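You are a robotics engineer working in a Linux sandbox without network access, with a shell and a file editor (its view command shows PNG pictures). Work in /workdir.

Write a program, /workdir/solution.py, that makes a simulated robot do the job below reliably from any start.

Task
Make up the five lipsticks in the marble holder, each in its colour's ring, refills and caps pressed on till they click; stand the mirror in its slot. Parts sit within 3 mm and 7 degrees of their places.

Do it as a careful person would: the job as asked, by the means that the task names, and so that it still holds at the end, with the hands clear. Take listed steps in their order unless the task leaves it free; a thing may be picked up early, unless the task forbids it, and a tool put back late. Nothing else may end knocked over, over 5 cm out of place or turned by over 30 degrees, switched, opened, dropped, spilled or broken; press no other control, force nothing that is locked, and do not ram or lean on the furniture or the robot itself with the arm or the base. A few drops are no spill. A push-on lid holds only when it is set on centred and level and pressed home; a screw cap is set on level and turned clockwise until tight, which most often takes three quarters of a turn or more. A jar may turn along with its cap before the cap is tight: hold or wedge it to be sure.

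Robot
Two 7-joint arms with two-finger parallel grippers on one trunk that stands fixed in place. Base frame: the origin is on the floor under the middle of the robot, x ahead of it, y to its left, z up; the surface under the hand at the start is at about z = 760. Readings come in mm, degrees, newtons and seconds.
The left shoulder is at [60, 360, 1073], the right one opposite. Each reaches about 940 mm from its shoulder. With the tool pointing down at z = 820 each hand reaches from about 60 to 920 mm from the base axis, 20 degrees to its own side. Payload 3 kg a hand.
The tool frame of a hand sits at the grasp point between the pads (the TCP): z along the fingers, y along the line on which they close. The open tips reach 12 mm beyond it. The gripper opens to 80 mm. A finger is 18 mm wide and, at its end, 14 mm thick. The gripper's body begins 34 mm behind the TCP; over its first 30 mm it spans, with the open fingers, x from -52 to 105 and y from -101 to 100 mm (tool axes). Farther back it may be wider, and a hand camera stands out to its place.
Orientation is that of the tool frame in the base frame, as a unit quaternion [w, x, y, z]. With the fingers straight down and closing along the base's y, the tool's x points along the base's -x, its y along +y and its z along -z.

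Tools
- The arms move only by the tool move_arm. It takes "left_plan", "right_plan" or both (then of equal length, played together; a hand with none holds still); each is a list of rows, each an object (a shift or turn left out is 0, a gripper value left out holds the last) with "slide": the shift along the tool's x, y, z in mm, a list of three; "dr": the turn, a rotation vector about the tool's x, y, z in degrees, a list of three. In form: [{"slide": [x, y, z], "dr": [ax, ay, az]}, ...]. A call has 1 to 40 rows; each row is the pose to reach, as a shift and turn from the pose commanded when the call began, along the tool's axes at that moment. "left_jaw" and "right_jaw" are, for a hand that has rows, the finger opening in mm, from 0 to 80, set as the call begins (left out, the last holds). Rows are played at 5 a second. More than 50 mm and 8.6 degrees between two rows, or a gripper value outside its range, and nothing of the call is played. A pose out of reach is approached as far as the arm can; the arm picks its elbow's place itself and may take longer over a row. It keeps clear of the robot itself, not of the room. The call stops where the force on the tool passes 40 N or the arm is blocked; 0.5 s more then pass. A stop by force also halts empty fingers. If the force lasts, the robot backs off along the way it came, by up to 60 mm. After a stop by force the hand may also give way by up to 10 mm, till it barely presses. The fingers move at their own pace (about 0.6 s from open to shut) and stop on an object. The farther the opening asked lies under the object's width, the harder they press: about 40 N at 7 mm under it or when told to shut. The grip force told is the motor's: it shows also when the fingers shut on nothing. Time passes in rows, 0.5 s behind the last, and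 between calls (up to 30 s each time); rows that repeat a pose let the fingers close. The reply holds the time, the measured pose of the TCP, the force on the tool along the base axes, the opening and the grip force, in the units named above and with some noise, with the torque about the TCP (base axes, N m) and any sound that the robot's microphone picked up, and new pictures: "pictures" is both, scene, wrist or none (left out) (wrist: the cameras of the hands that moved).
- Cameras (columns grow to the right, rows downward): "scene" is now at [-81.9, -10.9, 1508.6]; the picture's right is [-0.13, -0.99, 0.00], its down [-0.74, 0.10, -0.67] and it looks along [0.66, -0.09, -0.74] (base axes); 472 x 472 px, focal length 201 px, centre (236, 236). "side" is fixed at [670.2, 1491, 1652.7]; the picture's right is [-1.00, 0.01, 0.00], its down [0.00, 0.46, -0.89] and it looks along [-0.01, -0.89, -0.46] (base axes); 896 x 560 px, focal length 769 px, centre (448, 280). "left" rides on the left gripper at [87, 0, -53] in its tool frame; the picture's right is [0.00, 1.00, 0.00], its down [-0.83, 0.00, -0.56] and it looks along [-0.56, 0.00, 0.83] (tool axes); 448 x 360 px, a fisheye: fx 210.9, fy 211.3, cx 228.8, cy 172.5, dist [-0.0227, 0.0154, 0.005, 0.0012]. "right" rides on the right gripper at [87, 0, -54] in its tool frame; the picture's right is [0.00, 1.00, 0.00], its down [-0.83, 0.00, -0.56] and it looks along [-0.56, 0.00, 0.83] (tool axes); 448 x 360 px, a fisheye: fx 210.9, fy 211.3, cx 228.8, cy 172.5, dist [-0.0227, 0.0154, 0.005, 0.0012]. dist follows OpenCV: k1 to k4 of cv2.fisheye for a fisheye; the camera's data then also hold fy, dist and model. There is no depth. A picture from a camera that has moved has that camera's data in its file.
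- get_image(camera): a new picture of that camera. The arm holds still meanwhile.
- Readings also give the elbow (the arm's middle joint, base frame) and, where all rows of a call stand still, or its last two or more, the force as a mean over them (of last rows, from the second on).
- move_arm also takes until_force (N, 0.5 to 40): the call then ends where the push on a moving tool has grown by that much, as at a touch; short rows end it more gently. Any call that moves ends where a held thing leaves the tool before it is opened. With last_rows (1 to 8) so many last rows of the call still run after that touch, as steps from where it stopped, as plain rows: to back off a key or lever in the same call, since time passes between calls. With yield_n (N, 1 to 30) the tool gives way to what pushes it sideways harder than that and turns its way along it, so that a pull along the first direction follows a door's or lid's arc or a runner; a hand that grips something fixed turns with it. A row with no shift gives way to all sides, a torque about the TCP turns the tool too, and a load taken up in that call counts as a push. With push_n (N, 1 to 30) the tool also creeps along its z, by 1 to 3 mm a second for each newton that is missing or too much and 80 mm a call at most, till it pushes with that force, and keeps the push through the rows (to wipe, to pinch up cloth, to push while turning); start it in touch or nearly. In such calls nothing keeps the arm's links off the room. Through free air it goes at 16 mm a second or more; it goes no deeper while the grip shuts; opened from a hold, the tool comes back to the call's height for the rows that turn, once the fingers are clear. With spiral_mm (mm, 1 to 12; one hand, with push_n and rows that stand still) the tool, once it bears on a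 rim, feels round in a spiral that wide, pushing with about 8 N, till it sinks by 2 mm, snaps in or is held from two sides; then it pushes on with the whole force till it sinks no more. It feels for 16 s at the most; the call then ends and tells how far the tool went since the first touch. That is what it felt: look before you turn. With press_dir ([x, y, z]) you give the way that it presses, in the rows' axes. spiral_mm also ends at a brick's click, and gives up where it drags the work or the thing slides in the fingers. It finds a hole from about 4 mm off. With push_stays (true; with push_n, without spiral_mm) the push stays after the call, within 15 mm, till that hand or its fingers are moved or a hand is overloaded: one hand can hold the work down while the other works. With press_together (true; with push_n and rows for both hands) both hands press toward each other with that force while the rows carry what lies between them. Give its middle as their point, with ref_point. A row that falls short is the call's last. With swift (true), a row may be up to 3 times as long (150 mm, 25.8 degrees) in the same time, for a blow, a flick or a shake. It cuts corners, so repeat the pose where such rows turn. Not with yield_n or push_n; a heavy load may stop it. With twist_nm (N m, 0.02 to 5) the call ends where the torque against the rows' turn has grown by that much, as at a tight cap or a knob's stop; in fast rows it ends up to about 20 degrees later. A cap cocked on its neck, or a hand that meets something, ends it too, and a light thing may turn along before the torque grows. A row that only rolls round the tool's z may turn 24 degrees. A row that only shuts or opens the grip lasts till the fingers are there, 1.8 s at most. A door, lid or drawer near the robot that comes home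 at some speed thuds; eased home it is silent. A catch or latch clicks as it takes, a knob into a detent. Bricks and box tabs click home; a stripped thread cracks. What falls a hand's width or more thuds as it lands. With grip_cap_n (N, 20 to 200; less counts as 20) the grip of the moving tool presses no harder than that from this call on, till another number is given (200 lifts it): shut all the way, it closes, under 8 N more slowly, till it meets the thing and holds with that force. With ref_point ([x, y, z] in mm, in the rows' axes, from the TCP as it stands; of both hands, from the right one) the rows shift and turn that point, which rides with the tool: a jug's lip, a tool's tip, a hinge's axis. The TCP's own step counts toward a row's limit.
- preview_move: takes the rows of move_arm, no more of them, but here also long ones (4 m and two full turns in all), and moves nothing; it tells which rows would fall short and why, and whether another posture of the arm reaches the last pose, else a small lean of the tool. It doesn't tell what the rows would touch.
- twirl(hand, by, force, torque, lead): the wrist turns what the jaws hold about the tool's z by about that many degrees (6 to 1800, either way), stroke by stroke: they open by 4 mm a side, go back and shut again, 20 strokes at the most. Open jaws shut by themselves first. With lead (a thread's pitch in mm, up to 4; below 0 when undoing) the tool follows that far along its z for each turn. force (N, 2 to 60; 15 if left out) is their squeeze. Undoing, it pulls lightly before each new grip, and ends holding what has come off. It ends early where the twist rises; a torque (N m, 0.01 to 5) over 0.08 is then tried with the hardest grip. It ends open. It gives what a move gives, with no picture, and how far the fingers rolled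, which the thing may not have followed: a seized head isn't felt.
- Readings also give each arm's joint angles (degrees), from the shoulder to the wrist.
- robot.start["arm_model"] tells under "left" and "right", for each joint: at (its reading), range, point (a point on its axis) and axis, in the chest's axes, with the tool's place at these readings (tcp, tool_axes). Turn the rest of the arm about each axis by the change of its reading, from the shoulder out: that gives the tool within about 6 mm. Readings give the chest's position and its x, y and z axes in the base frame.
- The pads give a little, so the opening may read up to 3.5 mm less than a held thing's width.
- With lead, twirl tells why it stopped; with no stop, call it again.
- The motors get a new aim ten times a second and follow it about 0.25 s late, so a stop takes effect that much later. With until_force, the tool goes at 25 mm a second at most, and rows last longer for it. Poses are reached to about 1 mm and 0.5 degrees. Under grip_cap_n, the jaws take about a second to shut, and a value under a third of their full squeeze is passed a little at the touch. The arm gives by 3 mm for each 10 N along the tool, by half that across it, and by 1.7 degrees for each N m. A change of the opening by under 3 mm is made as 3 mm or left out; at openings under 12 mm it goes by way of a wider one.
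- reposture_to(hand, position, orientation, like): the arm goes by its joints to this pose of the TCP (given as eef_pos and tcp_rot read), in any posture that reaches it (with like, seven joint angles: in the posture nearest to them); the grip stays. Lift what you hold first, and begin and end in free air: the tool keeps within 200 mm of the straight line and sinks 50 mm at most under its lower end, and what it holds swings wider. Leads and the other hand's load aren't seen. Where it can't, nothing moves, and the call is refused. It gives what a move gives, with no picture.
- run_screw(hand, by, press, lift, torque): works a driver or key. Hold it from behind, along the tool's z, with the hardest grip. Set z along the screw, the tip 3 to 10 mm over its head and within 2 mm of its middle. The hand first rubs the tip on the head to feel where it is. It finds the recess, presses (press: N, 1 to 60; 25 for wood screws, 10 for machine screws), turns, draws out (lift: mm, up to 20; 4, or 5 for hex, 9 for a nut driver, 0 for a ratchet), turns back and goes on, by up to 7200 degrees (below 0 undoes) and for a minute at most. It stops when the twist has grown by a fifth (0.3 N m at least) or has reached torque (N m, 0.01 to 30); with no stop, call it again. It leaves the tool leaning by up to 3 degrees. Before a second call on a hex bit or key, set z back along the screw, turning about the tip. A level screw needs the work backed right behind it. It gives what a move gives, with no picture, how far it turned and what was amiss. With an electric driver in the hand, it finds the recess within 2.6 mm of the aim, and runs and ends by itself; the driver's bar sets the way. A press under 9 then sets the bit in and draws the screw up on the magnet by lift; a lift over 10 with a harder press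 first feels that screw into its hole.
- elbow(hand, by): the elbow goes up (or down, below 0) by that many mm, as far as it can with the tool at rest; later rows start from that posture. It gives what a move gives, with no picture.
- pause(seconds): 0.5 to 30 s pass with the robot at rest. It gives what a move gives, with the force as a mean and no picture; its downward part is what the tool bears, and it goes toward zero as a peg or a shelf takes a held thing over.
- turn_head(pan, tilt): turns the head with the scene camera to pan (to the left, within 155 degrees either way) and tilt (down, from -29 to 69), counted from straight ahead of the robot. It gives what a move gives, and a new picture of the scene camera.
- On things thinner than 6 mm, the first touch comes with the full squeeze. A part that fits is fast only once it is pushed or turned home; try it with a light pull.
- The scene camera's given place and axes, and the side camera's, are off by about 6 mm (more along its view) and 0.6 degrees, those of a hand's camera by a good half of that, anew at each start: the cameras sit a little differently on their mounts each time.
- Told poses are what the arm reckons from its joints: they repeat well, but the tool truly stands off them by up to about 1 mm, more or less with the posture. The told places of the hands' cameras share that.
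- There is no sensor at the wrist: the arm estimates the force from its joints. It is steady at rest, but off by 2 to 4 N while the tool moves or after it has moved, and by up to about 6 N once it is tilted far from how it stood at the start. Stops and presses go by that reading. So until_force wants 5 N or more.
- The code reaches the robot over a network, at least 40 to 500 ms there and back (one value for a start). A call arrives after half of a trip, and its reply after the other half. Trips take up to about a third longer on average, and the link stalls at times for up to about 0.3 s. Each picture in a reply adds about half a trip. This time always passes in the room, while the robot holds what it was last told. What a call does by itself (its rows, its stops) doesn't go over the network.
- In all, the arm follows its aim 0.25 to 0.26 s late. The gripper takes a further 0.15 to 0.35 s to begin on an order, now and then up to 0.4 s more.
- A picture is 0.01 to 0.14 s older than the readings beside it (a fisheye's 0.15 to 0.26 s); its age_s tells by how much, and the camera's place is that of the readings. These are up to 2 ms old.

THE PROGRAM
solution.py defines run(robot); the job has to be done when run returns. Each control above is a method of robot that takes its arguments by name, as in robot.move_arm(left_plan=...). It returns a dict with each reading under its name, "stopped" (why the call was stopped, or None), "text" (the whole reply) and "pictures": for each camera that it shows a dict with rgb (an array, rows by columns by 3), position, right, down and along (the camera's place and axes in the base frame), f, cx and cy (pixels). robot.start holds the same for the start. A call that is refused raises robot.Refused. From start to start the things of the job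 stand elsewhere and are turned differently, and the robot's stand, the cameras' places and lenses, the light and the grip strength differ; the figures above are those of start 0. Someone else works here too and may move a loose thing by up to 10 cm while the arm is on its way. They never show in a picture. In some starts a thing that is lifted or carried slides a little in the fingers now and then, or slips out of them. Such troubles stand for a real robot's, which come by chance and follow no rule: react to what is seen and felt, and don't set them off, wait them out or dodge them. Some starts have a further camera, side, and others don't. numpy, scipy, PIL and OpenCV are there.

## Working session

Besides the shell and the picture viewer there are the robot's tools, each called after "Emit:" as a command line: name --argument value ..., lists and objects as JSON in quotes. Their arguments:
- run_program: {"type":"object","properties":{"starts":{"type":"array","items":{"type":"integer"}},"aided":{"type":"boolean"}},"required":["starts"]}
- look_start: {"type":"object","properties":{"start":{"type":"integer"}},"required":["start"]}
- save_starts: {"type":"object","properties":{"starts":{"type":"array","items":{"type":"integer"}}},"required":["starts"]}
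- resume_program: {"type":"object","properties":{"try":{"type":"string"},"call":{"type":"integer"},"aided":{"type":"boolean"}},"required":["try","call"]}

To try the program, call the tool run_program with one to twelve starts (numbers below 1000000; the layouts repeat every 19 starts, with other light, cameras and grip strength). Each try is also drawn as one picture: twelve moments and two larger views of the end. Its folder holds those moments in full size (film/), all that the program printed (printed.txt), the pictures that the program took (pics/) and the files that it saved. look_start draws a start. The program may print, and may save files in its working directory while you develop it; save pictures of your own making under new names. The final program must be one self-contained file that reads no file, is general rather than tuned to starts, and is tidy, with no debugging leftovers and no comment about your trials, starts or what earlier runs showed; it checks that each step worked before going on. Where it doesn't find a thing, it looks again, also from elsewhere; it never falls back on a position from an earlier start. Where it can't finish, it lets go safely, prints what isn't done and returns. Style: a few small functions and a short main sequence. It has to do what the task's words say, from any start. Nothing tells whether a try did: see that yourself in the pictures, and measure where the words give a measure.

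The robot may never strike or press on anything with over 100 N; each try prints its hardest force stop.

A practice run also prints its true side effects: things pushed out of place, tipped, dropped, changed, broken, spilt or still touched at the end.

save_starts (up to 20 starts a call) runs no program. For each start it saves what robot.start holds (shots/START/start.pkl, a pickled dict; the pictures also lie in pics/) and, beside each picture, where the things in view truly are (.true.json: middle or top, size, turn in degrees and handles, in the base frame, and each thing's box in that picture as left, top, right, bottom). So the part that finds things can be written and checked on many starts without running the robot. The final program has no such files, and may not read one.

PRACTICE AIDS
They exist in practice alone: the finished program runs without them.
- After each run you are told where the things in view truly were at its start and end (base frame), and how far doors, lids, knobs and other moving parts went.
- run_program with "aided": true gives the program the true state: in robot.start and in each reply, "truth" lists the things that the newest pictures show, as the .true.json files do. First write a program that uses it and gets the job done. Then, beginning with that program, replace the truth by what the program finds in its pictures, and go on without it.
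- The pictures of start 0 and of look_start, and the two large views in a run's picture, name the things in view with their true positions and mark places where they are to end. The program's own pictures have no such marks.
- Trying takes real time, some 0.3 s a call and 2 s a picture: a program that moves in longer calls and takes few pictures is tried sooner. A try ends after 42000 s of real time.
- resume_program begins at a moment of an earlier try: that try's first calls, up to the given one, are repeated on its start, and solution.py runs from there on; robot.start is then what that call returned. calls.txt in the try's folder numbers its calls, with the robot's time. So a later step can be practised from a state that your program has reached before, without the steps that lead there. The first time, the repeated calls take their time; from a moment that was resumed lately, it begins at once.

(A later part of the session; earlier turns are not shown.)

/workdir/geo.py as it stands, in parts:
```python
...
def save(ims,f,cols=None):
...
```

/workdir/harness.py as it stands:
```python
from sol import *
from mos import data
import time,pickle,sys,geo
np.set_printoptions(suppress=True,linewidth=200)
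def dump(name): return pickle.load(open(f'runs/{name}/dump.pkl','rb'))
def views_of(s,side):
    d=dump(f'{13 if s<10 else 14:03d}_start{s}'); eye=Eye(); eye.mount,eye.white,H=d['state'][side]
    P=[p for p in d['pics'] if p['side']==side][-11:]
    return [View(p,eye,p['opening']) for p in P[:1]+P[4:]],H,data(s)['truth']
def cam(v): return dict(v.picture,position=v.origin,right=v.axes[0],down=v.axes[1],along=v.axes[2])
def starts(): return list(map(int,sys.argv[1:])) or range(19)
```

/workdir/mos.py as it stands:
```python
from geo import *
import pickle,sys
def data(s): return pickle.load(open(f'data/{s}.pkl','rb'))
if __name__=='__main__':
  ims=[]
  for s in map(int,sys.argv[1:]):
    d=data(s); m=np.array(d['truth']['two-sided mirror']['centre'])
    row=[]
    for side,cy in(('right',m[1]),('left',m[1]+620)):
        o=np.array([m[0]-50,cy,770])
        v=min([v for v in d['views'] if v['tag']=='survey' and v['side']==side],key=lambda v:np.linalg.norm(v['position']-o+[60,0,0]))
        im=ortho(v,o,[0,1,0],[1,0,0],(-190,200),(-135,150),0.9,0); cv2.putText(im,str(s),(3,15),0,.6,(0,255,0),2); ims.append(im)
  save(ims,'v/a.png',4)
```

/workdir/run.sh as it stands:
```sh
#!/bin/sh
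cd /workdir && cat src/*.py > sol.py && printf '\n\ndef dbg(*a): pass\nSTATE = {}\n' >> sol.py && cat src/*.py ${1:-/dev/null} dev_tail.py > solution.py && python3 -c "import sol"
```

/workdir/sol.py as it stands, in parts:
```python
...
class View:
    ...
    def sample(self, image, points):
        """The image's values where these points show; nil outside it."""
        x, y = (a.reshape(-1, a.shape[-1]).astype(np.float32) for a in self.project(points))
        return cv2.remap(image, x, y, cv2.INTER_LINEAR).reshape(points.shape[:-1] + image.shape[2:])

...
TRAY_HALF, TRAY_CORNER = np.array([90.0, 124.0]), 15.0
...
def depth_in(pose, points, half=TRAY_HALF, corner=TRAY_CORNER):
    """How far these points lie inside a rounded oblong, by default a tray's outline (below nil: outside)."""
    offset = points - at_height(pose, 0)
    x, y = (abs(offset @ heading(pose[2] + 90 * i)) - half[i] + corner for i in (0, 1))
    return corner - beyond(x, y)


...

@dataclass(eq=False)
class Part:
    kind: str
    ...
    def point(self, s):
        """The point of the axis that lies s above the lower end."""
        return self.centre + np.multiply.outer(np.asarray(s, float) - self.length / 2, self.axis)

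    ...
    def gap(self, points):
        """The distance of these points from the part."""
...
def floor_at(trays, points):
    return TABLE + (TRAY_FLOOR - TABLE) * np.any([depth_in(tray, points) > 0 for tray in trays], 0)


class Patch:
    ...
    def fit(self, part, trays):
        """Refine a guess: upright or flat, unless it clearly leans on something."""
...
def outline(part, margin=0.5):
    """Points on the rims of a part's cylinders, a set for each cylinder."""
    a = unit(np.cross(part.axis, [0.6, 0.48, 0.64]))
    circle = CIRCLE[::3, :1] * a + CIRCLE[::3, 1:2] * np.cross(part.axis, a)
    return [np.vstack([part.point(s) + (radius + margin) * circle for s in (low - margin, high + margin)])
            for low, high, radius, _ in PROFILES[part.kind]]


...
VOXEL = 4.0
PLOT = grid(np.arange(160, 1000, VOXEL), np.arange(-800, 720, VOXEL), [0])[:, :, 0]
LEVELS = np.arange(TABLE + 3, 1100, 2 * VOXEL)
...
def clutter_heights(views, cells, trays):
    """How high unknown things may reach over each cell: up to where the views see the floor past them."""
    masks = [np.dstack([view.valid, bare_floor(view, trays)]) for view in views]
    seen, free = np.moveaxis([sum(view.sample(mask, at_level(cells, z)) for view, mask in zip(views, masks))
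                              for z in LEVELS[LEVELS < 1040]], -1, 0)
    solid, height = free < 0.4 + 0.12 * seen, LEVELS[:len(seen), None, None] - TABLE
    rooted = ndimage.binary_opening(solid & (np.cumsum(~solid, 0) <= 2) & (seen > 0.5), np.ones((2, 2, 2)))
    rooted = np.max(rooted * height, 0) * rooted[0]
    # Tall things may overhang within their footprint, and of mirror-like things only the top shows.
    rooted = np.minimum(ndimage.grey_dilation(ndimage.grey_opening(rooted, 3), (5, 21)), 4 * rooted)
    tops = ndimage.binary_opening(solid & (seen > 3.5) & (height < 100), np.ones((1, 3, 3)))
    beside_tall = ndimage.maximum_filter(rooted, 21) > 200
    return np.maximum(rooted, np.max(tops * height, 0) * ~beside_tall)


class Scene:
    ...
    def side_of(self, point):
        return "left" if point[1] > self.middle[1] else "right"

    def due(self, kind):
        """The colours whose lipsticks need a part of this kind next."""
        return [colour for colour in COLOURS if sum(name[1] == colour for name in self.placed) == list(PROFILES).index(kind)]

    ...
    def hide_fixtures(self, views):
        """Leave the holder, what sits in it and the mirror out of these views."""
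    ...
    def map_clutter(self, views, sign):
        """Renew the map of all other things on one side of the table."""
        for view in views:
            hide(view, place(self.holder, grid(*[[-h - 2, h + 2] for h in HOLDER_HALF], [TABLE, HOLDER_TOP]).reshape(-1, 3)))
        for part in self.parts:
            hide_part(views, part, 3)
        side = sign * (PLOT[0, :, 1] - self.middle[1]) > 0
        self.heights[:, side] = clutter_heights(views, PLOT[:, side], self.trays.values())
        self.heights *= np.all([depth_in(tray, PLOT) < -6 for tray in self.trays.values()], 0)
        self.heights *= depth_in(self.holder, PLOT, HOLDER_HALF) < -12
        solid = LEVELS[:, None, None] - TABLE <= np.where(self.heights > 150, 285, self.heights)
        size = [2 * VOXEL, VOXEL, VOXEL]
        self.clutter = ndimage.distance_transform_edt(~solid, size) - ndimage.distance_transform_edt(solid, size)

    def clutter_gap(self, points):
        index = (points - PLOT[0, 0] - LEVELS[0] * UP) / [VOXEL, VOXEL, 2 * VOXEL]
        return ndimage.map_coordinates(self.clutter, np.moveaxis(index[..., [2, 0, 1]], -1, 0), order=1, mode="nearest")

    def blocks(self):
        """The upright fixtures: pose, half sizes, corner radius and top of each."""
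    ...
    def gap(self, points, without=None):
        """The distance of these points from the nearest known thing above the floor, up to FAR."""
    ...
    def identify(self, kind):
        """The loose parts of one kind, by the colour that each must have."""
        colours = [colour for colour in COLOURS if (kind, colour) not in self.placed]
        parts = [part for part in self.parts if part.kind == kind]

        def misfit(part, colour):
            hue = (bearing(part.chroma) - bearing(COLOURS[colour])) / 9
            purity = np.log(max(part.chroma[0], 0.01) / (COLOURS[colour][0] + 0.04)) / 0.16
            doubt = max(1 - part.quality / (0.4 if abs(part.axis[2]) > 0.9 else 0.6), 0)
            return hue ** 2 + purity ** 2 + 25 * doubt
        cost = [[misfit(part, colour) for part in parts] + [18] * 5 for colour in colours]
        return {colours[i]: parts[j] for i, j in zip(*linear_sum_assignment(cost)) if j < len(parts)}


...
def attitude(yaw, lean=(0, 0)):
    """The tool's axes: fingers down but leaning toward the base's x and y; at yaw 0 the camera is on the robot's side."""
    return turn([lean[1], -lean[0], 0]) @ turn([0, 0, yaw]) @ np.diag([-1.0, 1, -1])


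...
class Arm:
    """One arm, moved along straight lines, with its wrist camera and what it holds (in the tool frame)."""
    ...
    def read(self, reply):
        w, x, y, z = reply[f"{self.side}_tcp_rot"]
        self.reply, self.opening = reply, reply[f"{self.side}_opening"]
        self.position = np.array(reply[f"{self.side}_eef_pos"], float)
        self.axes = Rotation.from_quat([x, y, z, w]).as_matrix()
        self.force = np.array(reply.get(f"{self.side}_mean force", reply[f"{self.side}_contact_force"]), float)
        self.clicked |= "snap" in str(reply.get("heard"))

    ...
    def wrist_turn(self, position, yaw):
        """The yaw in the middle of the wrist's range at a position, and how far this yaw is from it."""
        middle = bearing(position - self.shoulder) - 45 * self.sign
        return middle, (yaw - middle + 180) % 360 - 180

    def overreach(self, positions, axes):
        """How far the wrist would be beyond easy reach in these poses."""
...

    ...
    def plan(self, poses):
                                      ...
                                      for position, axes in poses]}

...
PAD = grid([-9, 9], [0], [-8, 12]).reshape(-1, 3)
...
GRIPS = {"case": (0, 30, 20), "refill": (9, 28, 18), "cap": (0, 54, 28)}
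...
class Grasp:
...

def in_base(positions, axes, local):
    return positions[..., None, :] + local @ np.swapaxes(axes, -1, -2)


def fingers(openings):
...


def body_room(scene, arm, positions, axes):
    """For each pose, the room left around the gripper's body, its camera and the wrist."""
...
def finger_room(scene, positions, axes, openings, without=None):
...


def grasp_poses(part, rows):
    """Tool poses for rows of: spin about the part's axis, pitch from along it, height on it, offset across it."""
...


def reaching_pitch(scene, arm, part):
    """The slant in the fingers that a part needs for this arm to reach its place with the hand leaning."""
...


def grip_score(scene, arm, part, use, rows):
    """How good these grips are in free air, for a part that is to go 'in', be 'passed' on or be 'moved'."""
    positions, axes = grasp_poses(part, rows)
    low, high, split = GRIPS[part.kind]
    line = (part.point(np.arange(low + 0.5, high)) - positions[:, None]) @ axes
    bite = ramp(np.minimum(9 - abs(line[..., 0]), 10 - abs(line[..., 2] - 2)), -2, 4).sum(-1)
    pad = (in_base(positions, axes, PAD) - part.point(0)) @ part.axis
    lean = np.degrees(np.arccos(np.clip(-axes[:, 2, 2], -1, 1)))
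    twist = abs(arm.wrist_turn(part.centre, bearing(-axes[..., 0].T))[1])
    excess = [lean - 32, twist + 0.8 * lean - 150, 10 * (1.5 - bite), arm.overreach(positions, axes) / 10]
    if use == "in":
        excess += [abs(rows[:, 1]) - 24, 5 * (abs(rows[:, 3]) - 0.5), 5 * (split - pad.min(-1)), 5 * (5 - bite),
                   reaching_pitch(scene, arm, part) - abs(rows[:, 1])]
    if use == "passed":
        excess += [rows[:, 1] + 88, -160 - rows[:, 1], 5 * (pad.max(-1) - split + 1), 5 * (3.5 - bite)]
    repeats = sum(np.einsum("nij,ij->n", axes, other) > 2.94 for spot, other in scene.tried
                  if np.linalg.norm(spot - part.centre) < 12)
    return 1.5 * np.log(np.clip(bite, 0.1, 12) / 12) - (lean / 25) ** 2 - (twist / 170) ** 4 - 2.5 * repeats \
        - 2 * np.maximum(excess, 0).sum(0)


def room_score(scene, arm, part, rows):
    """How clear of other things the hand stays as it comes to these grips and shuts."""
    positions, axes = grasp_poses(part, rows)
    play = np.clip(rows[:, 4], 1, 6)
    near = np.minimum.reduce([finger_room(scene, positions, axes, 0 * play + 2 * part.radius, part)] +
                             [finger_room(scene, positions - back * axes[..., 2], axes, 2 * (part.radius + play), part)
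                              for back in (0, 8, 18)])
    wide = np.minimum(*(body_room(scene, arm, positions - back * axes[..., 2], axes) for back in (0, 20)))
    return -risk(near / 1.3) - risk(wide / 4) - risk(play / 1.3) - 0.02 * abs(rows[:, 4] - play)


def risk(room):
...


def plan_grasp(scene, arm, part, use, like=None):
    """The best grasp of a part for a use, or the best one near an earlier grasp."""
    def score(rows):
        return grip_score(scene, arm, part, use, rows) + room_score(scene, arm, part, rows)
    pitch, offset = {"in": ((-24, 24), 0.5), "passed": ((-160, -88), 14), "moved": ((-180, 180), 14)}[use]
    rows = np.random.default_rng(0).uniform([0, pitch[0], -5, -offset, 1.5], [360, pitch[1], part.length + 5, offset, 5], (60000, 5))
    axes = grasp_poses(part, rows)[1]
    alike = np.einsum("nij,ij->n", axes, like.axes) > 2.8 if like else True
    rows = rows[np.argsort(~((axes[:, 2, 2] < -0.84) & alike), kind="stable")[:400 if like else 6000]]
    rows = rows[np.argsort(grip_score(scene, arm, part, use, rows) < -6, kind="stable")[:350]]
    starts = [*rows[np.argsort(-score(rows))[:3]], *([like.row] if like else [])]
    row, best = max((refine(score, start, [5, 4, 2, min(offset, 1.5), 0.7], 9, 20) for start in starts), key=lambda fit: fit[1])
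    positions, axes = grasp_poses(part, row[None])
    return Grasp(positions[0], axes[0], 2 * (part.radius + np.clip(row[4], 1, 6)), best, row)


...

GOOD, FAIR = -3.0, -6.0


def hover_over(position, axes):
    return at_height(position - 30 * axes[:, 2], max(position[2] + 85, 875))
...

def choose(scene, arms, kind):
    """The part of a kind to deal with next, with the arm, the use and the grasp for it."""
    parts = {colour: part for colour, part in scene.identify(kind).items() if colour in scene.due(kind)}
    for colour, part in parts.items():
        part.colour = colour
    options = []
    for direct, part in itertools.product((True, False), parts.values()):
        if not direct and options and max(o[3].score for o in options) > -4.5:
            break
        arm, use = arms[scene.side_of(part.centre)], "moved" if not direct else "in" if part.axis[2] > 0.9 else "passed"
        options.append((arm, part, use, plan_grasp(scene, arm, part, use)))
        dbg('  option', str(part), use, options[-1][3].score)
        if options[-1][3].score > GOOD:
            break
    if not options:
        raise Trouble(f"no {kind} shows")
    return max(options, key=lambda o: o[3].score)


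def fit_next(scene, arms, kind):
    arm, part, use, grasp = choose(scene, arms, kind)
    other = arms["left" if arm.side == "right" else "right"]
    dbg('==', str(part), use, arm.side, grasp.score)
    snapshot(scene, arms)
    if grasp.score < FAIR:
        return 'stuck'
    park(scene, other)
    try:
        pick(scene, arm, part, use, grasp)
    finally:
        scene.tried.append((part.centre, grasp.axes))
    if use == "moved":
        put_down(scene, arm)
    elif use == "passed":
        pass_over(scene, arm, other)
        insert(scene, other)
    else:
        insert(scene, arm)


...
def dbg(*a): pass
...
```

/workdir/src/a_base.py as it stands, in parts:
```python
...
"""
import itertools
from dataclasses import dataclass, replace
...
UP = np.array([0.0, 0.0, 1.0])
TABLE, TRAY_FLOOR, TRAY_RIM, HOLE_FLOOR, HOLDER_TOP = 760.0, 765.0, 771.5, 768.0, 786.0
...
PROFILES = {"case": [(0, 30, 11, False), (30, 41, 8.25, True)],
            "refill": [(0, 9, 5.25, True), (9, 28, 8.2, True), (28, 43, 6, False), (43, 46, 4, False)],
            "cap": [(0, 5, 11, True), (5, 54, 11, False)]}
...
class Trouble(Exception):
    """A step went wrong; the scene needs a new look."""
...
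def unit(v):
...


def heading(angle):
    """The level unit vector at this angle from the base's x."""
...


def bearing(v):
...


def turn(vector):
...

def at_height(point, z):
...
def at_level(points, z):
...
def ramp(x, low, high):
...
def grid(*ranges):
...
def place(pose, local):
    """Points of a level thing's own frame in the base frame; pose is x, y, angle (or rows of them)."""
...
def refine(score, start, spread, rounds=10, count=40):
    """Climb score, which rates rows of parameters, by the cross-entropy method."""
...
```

View /workdir/v/a.png

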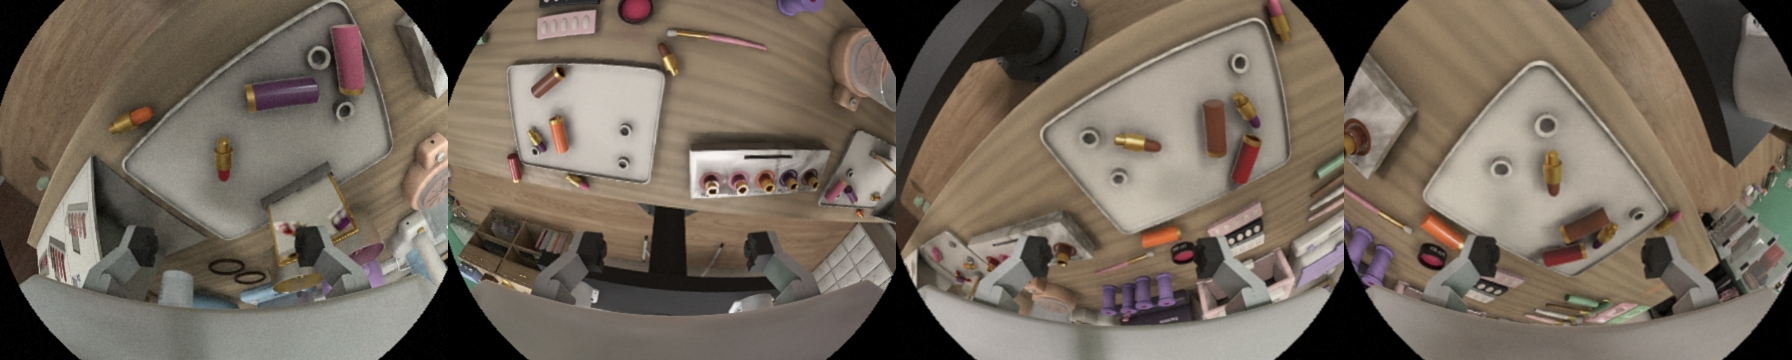

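```bash
cd /workdir && export OMP_NUM_THREADS=1 OPENBLAS_NUM_THREADS=1 && cat > ed.py <<'E'
def sub(f,a,b):
    s=open(f).read(); assert a in s,(f,a); open(f,'w').write(s.replace(a,b,1))
def between(f,a,b,new):
    s=open(f).read(); i=s.index(a); j=s.index(b,i) if b else len(s); open(f,'w').write(s[:i]+new+s[j:])
A,B,C,D,S,F,G,H,J=['/workdir/src/'+n+'.py' for n in 'a_base b_view c_holder d_things e_scene f_arm g_plan h_survey i_job'.split()]
E
python3 - <<'E'
from ed import *
between(G,'@dataclass\nclass Grasp','def in_base','''GOOD, FAIR, POOR = -3.0, -4.5, -8.0


@dataclass
class Plan:
    """What an arm is to do with a part: take it to go 'in', be 'passed' on or be 'moved', or have it 'pushed'."""
    arm: Arm
    part: Part
    use: str
    score: float
    position: np.ndarray = None
    axes: np.ndarray = None
    opening: float = 0.0
    row: np.ndarray = None
    stroke: np.ndarray = None


''')
sub(G,'''    return Grasp(positions[0], axes[0], 2 * (part.radius + np.clip(row[4], 1, 6)), best, row)
''','''    return Plan(arm, part, use, best, positions[0], axes[0], 2 * (part.radius + np.clip(row[4], 1, 6)), row)


def push_poses(part, way, quarter, caged, rows):
    """Tool poses and the opening for a push with a finger's edge, the other finger standing guard if caged.

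    The rows hold the turn from square, two leans, and the edge's place: above the axis, behind and beside the part.
    """
    low, high, _ = GRIPS[part.kind]
    middle, extent = (part.centre, part.length / 2) if abs(way @ part.axis) > 0.5 else (part.point((low + high) / 2), part.radius)
    square = attitude(bearing(way) + 90 * quarter)
    axes = turn(rows[:, :3] * [1, 1, 0]) @ turn(rows[:, 2:3] * UP) @ square
    opening = caged * (2 * extent + 10)
    edge = way @ square * [9, -opening / 2 if caged else 14, 0] + 12 * UP
    spots = middle + rows[:, 3:4] * UP - (extent + rows[:, 4:5]) * way + rows[:, 5:] * np.cross(UP, way)
    return spots - axes @ edge, axes, opening


def push_score(scene, arm, part, way, length, style, rows):
    positions, axes, opening = push_poses(part, way, *style, rows)
    stops = [positions + t * way for t in np.linspace(0, length + 3, 2 + int(length / 14))]
    near = np.minimum.reduce([finger_room(scene, stop, axes, opening, part) for stop in stops]
                             + [finger_room(scene, positions + z * UP, axes, opening) for z in (0, 8)])
    wide = np.minimum.reduce([body_room(scene, arm, stop, axes) for stop in stops[::-2] + stops[:1]])
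    sliding = abs(way @ part.axis) > 0.5
    excess = [rows[:, 3] - (2.5 if sliding else 0.5 * part.radius), abs(rows[:, 5]) - 4, (abs(rows[:, 2]) - (5 if sliding else 20)) / 4]
    return posture_score(scene, arm, part, positions, axes) - risk(near / 1.3) - risk(wide / 4) \\
        - 1.5 * np.maximum(excess, 0).sum(0) - 0.05 * rows[:, 4] - 0.5 * (not style[1])


def plan_stroke(scene, arm, part, way, length):
    """The best way to push a lying part so far; it may roll toward the table's edge only between the fingers."""
    guarded = abs(way @ part.axis) < 0.5 and way[0] < -0.3 and floor_at(scene.trays.values(), part.centre) < TRAY_FLOOR
    styles = [(1, True), (3, True)] + [(quarter, False) for quarter in range(4) if not guarded]
    rows = np.random.default_rng(0).uniform([-30, -30, -5, -4, 2, -4], [30, 30, 5, 6, 9, 4], (40, 6)) * np.linspace(0.2, 1, 40)[:, None] ** [1, 1, 1, 0, 0, 1]
    scores = {style: push_score(scene, arm, part, way, length, style, rows) for style in styles}
    fits = [(*refine(lambda rows: push_score(scene, arm, part, way, length, style, rows), rows[scores[style].argmax()],
                     [5, 5, 3, 1.2, 1.2, 1.5], 8, 20), style) for style in sorted(styles, key=lambda s: -scores[s].max())[:2]]
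    row, score, style = max(fits, key=lambda fit: fit[1])
    positions, axes, opening = push_poses(part, way, *style, row[None])
    return Plan(arm, part, "pushed", score, positions[0], axes[0], opening, row, (length + row[4]) * way)


def plan_push(scene, arm, part):
    """The best push, along or across its axis, that brings a lying part to where it can be grasped."""
    plans, points = [Plan(arm, part, "pushed", -np.inf)], np.vstack(outline(part, 0))
    front = min(place(scene.trays[arm.side], [[-TRAY_HALF[0], 0, 0]])[0, 0] - 28, part.centre[0])
    least = np.minimum(np.minimum(scene.gap(points, part), scene.clutter_gap(points) + 6), 0.5) - 1
    others = copy.copy(scene)
    others.parts = [other for other in scene.parts if other is not part]
    for way in heading(bearing(part.axis) + np.arange(0, 360, 90)):
        goal = (-np.inf, 0)
        for length in (12, 18, 26, 36, 48, 62, 80):
            swept = points + np.multiply.outer(np.arange(2, length + 3, 3), way)[:, None]
            blocked = (np.minimum(scene.gap(swept, part), scene.clutter_gap(swept) + 6) < least.min()).any()
            if blocked or goal[0] > -2 or (part.centre + length * way)[0] < front:
                break
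            moved = replace(part, centre=part.centre + length * way)
            goal = max(goal, (plan_grasp(others, arm, moved, "moved").score - length / 80, length))
        if goal[1]:
            plans.append(plan_stroke(scene, arm, part, way, goal[1]))
            plans[-1].score += max(min(goal[0] + 2.5, 0), -4)
    return max(plans, key=lambda plan: plan.score)
''')
between(G,'def grip_score','def room_score','''def posture_score(scene, arm, part, positions, axes):
    """How well these poses at a part suit the arm; those that failed there before count less."""
    lean = np.degrees(np.arccos(np.clip(-axes[:, 2, 2], -1, 1)))
    twist = abs(arm.wrist_turn(part.centre, bearing(-axes[..., 0].T))[1])
    excess = [lean - 32, twist + 0.8 * lean - 150, arm.overreach(positions, axes) / 10]
    repeats = sum(np.einsum("nij,ij->n", axes, other) > 2.94 for spot, other in scene.tried
                  if np.linalg.norm(spot - part.centre) < 8)
    return -(lean / 25) ** 2 - (twist / 170) ** 4 - 2.5 * repeats - 2 * np.maximum(excess, 0).sum(0)


def grip_score(scene, arm, part, use, rows):
    """How good these grips are in free air."""
    positions, axes = grasp_poses(part, rows)
    low, high, split = GRIPS[part.kind]
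    line = (part.point(np.arange(low + 0.5, high)) - positions[:, None]) @ axes
    bite = ramp(np.minimum(9 - abs(line[..., 0]), 10 - abs(line[..., 2] - 2)), -2, 4).sum(-1)
    pad = (in_base(positions, axes, PAD) - part.point(0)) @ part.axis
    excess = [10 * (1.5 - bite)]
    if use == "in":
        excess += [abs(rows[:, 1]) - 24, 5 * (abs(rows[:, 3]) - 0.5), 5 * (split - pad.min(-1)), 5 * (5 - bite),
                   reaching_pitch(scene, arm, part) - abs(rows[:, 1])]
    if use == "passed":
        excess += [rows[:, 1] + 88, -160 - rows[:, 1], 5 * (pad.max(-1) - split + 1), 5 * (3.5 - bite)]
    return posture_score(scene, arm, part, positions, axes) + 1.5 * np.log(np.clip(bite, 0.1, 12) / 12) \\
        - 2 * np.maximum(excess, 0).sum(0)


''')
s=open(G).read()
s+='''

def choose(scene, arms, kind):
    """The plan for the next part of a kind: the first that is good, trying the shorter ways first."""
    parts = [part for colour, part in scene.identify(kind).items() if colour in scene.due(kind)]
    if not parts:
        raise Trouble(f"no {kind} shows")
    plans = []
    for use in ("taken", "moved", "pushed"):
        for part in parts:
            arm, upright = arms[scene.side_of(part.centre)], part.axis[2] > 0.9
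            if use == "pushed":
                plans += [] if abs(part.axis[2]) > 0.7 else [plan_push(scene, arm, part)]
            else:
                plans.append(plan_grasp(scene, arm, part, use if use == "moved" else "in" if upright else "passed"))
            dbg('  option', str(part), plans[-1].use, plans[-1].score)
            if plans[-1].score > GOOD:
                return plans[-1]
        if max(plan.score for plan in plans) > FAIR:
            break
    return max(plans, key=lambda plan: plan.score)
'''
open(G,'w').write(s)
sub(S,'''        return {colours[i]: parts[j] for i, j in zip(*linear_sum_assignment(cost)) if j < len(parts)}''',
'''        found = {colours[i]: parts[j] for i, j in zip(*linear_sum_assignment(cost)) if j < len(parts)}
        for colour, part in found.items():
            part.colour = colour
        return found''')
sub(A,'import itertools','import copy\nimport itertools')
sub(J,'GOOD, FAIR = -3.0, -6.0\n\n\n','')
between(J,'def choose','def fit_next','')
E
./run.sh && cat > t_plan.py <<'E'
from harness import *
class R: start={f'{s}_{k}':v for s in('left','right') for k,v in dict(tcp_rot=[0,0,1,0],opening=80,eef_pos=[0,0,0],contact_force=[0,0,0]).items()}
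ARMS={s:Arm(R,s) for s in('left','right')}
def load(s):
    sc=pickle.load(open(f'data/scene{s}.pkl','rb')); sc.tried=[]
    solid = LEVELS[:, None, None] - TABLE <= np.where(sc.heights > 150, 285, sc.heights); size=[8,4,4]
    sc.clutter = ndimage.distance_transform_edt(~solid, size) - ndimage.distance_transform_edt(solid, size)
    return sc
def desc(sc,g):
    p=g.part
    if g.position is None: return 'none'
    return '%.1f(l%.0f f%.1f b%.0f w%.0f)'%(g.score,np.degrees(np.arccos(-g.axes[2,2])),finger_room(sc,g.position[None],g.axes[None],np.array([g.opening]),p)[0],body_room(sc,g.arm,g.position[None],g.axes[None])[0],g.opening)
def one(s):
    t=time.time(); sc=load(s); row=[]
    for kind in PROFILES:
        n=0
        while sc.due(kind):
            g=choose(sc,ARMS,kind); p=g.part; n+=1
            if g.score<-3.6 or g.use=='pushed':
                row.append(f"{p.colour[:3]}-{kind}{'^' if p.axis[2]>.9 else ''} {g.use} {desc(sc,g)}"+(' %s%.0f'%('slide' if abs(unit(g.stroke)@p.axis)>.5 else 'roll',np.linalg.norm(g.stroke)) if g.stroke is not None else ''))
            if g.use=='pushed' and g.score>POOR-2 and n<12: p.centre=p.centre+g.stroke-g.row[4]*unit(g.stroke); continue
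            sc.parts.remove(p); sc.placed.append((kind,p.colour))
    print(s,'%.0fs'%(time.time()-t),*row,sep='; ',flush=True)
if __name__=='__main__':
  import multiprocessing as mp
  with mp.Pool(2) as P: P.map(one,starts(),1)
E
timeout 570 python3 t_plan.py
```

```text
0; 80s; pin-refill pushed -4.2(l0 f1.0 b12 w0) roll25; bro-refill pushed -4.9(l1 f0.9 b12 w56) slide52; pur-cap moved -12.4(l14 f3.0 b-4 w29)
1; 155s; pin-refill pushed -1.2(l17 f6.1 b12 w56) slide66; pur-refill pushed -0.7(l9 f8.8 b12 w56) slide17; bro-refill pushed -1.1(l6 f8.0 b12 w56) slide85; ora-refill pushed -6.0(l14 f7.1 b10 w0) slide18; ora-refill pushed -6.3(l18 f6.4 b9 w0) slide20; ora-refill pushed -15.3(l18 f3.5 b-1 w56) slide85
3; 92s; red-refill pushed -1.8(l6 f5.2 b12 w0) slide89; pin-refill pushed -0.7(l2 f8.1 b12 w56) slide85; bro-refill pushed -2.6(l12 f1.9 b12 w56) slide86
2; 205s; red-refill pushed -5.8(l19 f6.5 b1 w56) slide28; red-refill moved -3.6(l13 f2.4 b4 w24); ora-cap pushed -4.5(l8 f5.5 b12 w64) slide17; ora-cap pushed -4.4(l7 f9.5 b12 w64) slide17; ora-cap pushed -4.6(l6 f10.2 b12 w64) slide23; ora-cap pushed -4.3(l13 f6.4 b12 w64) slide17; ora-cap pushed -4.5(l4 f7.9 b12 w64) slide17; ora-cap pushed -4.3(l13 f6.4 b12 w64) slide17; ora-cap pushed -4.5(l4 f7.9 b12 w64) slide17; ora-cap pushed -4.3(l13 f6.4 b12 w64) slide17; ora-cap pushed -4.5(l4 f7.9 b12 w64) slide17; pin-cap pushed -6.0(l20 f2.8 b12 w64) slide24
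4; 103s; pur-refill pushed -0.7(l8 f5.9 b12 w56) slide67; pin-refill pushed -3.4(l4 f0.9 b12 w26) roll15; ora-refill moved -22.3(l8 f-2.2 b9 w23); pur-cap pushed -10.5(l27 f4.0 b0 w64) slide20
6; 29s; ora-refill moved -3.7(l4 f1.5 b10 w25); red-cap moved -3.9(l9 f2.2 b3 w31)
5; 139s; pur-refill pushed -4.1(l22 f6.8 b2 w56) slide83; pin-refill pushed -5.1(l2 f4.3 b12 w0) slide24; pin-refill pushed -5.4(l12 f3.5 b12 w0) slide22; pin-refill pushed -5.1(l2 f4.3 b12 w0) slide24; pin-refill pushed -5.4(l12 f3.5 b12 w0) slide22; pin-refill pushed -5.1(l2 f4.3 b12 w0) slide24; pin-refill pushed -5.4(l12 f3.5 b12 w0) slide22; pin-refill pushed -5.1(l2 f4.3 b12 w0) slide24; pur-cap pushed -3.0(l18 f2.3 b4 w32) roll14; pin-cap moved -11.8(l12 f2.5 b-3 w29)
7; 50s; pur-refill moved -3.7(l16 f1.5 b12 w24); pin-refill moved -4.4(l17 f2.0 b4 w24); ora-refill pushed -4.9(l22 f1.0 b12 w0) slide53; red-cap moved -4.3(l24 f3.2 b1 w34)
9; 22s; bro-refill moved -4.3(l15 f1.8 b12 w22)
8; 83s; pin-refill passed -3.6(l14 f2.1 b12 w23); red-refill pushed -1.9(l18 f4.4 b12 w0) slide52; red-refill passed -3.9(l5 f2.9 b3 w25); ora-refill moved -5.3(l31 f2.2 b5 w20); pin-cap pushed -5.0(l11 f8.3 b12 w64) slide41; pin-cap pushed -3.8(l23 f10.1 b5 w0) roll52
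10; 95s; ora-refill pushed -3.8(l5 f0.9 b12 w26) roll16; red-refill pushed -5.6(l18 f7.8 b12 w0) slide18; red-refill moved -17.9(l8 f1.2 b-4 w20); bro-cap pushed -2.7(l3 f8.5 b12 w64) slide85; bro-cap passed -4.3(l5 f0.9 b12 w29)
```

```bash
cd /workdir && export OMP_NUM_THREADS=1 OPENBLAS_NUM_THREADS=1 && cat > t_stuck.py <<'E'
# collects the parts that have no fair grasp, each with its scene
from t_plan import *
def one(s):
    sc=load(s); out=[]
    for kind in PROFILES:
        while sc.due(kind):
            P=[p for c,p in sc.identify(kind).items() if c in sc.due(kind)]; best=None
            for use in('taken','moved'):
                for p in P:
                    g=plan_grasp(sc,ARMS[sc.side_of(p.centre)],p,use if use=='moved' else 'in' if p.axis[2]>.9 else 'passed')
                    if best is None or g.score>best.score: best=g
                    if best.score>FAIR: break
                if best.score>FAIR: break
            p=best.part
            if best.score<FAIR: out.append((s,sc.parts.index(p),copy.deepcopy(sc.parts),list(sc.placed),best.score))
            sc.parts.remove(p); sc.placed.append((kind,p.colour))
    return out
def stuck():
    for s,i,parts,placed,score in pickle.load(open('data/stuck.pkl','rb')):
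        sc=load(s); sc.parts,sc.placed=parts,placed
        yield s,sc,parts[i],score
def draw(sc,p,title,k=1.0,R=150):
    cells=at_height(p.centre,0)+grid(np.arange(R,-R,-1/k),np.arange(R,-R,-1/k),[0])[:,:,0]
    idx=np.round((cells[...,:2]-PLOT[0,0,:2])/VOXEL).astype(int); h=sc.heights[idx[...,0].clip(0,PLOT.shape[0]-1),idx[...,1].clip(0,PLOT.shape[1]-1)]
    im=np.full(cells.shape,235,np.uint8); m=h>0
    im[m]=cv2.applyColorMap((np.clip(h/120,0,1)*255).astype(np.uint8),cv2.COLORMAP_TURBO)[...,::-1][m]
    for t in sc.trays.values(): im[abs(depth_in(t,cells)-2)<2]=90
    for pose,half,corner,top in sc.blocks(): im[depth_in(pose,cells,half,corner)>0]=(150,150,150) if top<800 else 0
    for pose,half,corner,top in sc.blocks():
        if top>800: im[depth_in(pose,cells,half,corner)>0]=0
    for q in sc.parts: im[q.gap(at_level(cells,q.centre[2]))<0]=(255,0,255) if q is p else (0,110,0)
    cv2.putText(im,title,(3,14),0,.45,(0,0,0),1); return im
if __name__=='__main__':
    import multiprocessing as mp
    with mp.Pool(2) as P: out=sum(P.map(one,range(19),1),[])
    pickle.dump(out,open('data/stuck.pkl','wb'))
    geo.save([draw(sc,p,f'{n}: s{s} {p} {q:.0f}',0.8) for n,(s,sc,p,q) in enumerate(stuck())],'v/a.png',8)
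E
timeout 570 python3 t_stuck.py
```

```text
(no output)
```

View /workdir/v/a.png

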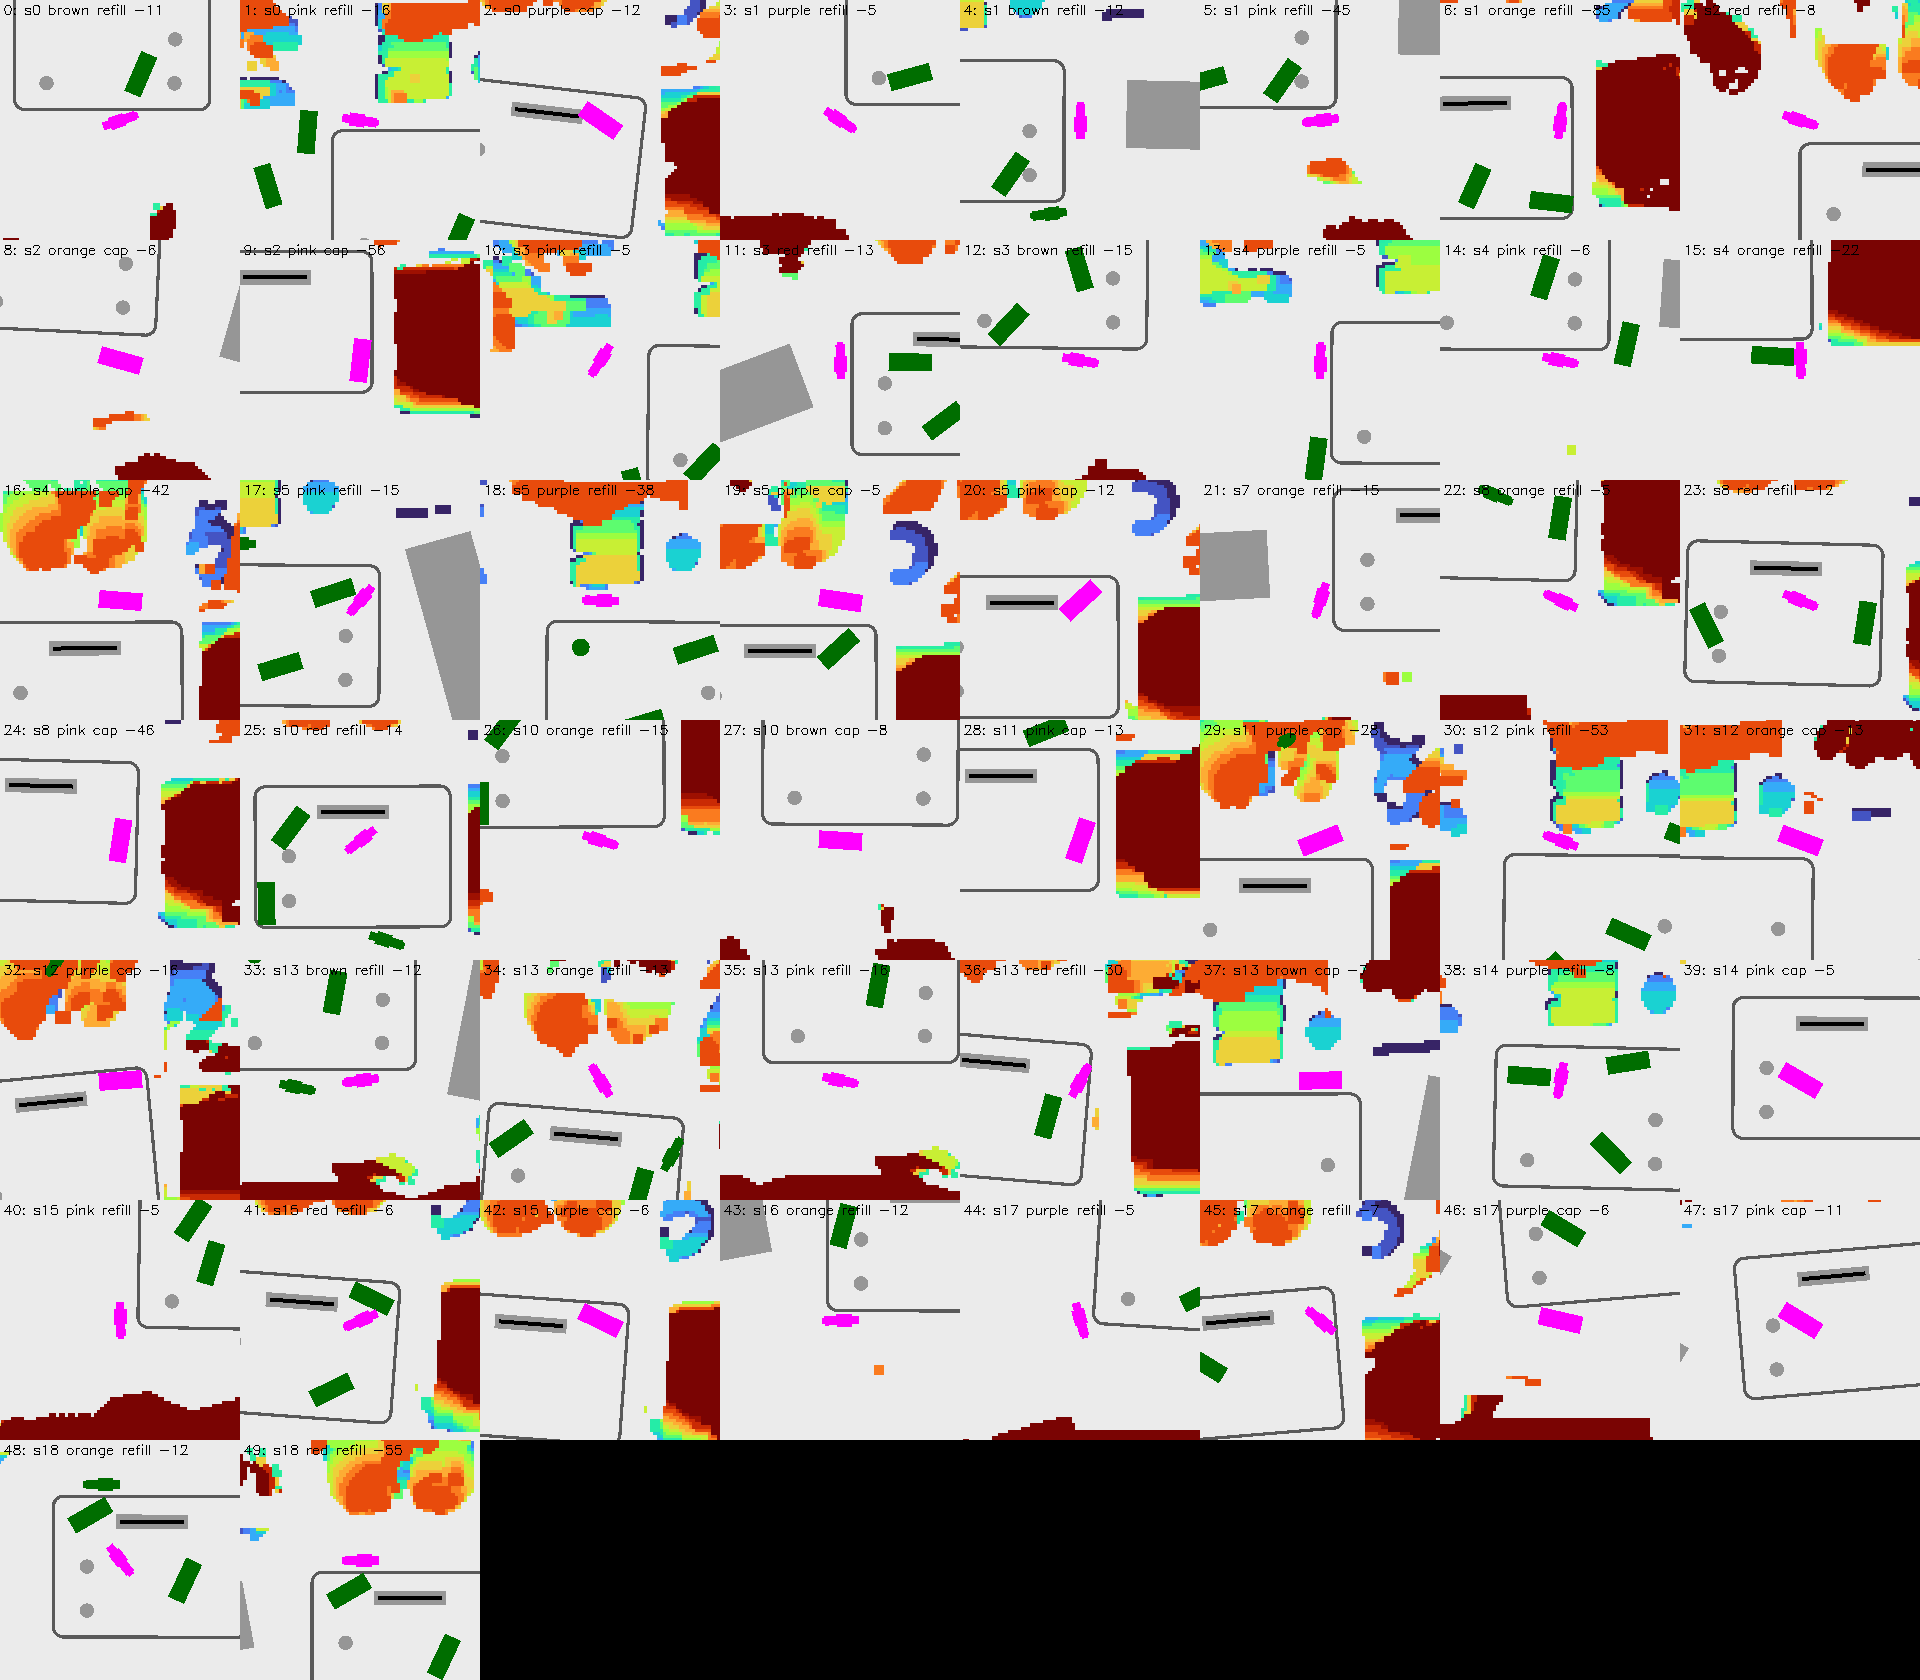

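```bash
cd /workdir && export OMP_NUM_THREADS=1 OPENBLAS_NUM_THREADS=1 && python3 - <<'E'
from ed import *
between(S,'    # Tall things may overhang','    tops =','''    # Tall things may overhang within their footprint, low ones are flatter than their outlines allow,
    # and of mirror-like things only the top shows.
    nearby = ndimage.grey_dilation(ndimage.grey_opening(rooted, 3), (5, 21))
    inside = VOXEL * ndimage.distance_transform_edt(rooted > 0)
    rooted = np.where(nearby > 130, np.minimum(nearby, 4 * rooted), rooted - np.minimum(inside, 0.6 * rooted))
''')
sub(S,'''    return np.maximum(rooted, np.max(tops * height, 0) * ~beside_tall)''','''    return np.maximum(rooted, np.max(tops * height, 0) * ~beside_tall * ~ndimage.binary_dilation(inside > 6, iterations=2))''')
sub(S,'''        self.heights *= depth_in(self.holder''','''        self.heights *= PLOT[..., 0] > min(tray[0] for tray in self.trays.values()) - TRAY_HALF[0] - 45
        self.heights *= depth_in(self.holder''')
E
./run.sh; cat > t_map2.py <<'E'
from t_plan import *
ims=[]
for s in starts():
    sc=load(s); row=[]
    for side,k in(('left',1),('right',-1)):
        V,H,T=views_of(s,side); sc.hide_fixtures(V); sc.map_clutter(V,k)
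        cells=grid(np.arange(H[0]+330,H[0]-150,-1.5),H[1]+k*np.arange(0,660,1.5)[::-k],[765])[:,:,0]
        row.append(V[5].sample(V[5].picture['rgb'],cells))
    cells=grid(np.arange(H[0]+330,H[0]-150,-1.5),H[1]+np.arange(660,-660,-1.5),[765])[:,:,0]
    idx=np.round((cells[...,:2]-PLOT[0,0,:2])/VOXEL).astype(int); h=sc.heights[idx[...,0].clip(0,PLOT.shape[0]-1),idx[...,1].clip(0,PLOT.shape[1]-1)]
    im=np.hstack(row); m=h>0; im2=im.copy(); im2[m]=cv2.applyColorMap((np.clip(h/120,0,1)*255).astype(np.uint8),cv2.COLORMAP_TURBO)[...,::-1][m]
    ims+=[im,im2]
bar=cv2.applyColorMap(np.tile(np.linspace(0,255,240).astype(np.uint8),(12,1)),cv2.COLORMAP_TURBO)[...,::-1]; ims[1][-12:,:240]=bar
geo.save(ims,'v/a.png',2)
E
python3 t_map2.py 5 12 4
```

```text
Traceback (most recent call last):
  File "/workdir/t_map2.py", line 11, in <module>
    im=np.hstack(row); m=h>0; im2=im.copy(); im2[m]=cv2.applyColorMap((np.clip(h/120,0,1)*255).astype(np.uint8),cv2.COLORMAP_TURBO)[...,::-1][m]
ValueError: all the input array dimensions except for the concatenation axis must match exactly, but along dimension 0, the array at index 0 has size 321 and the array at index 1 has size 320
```

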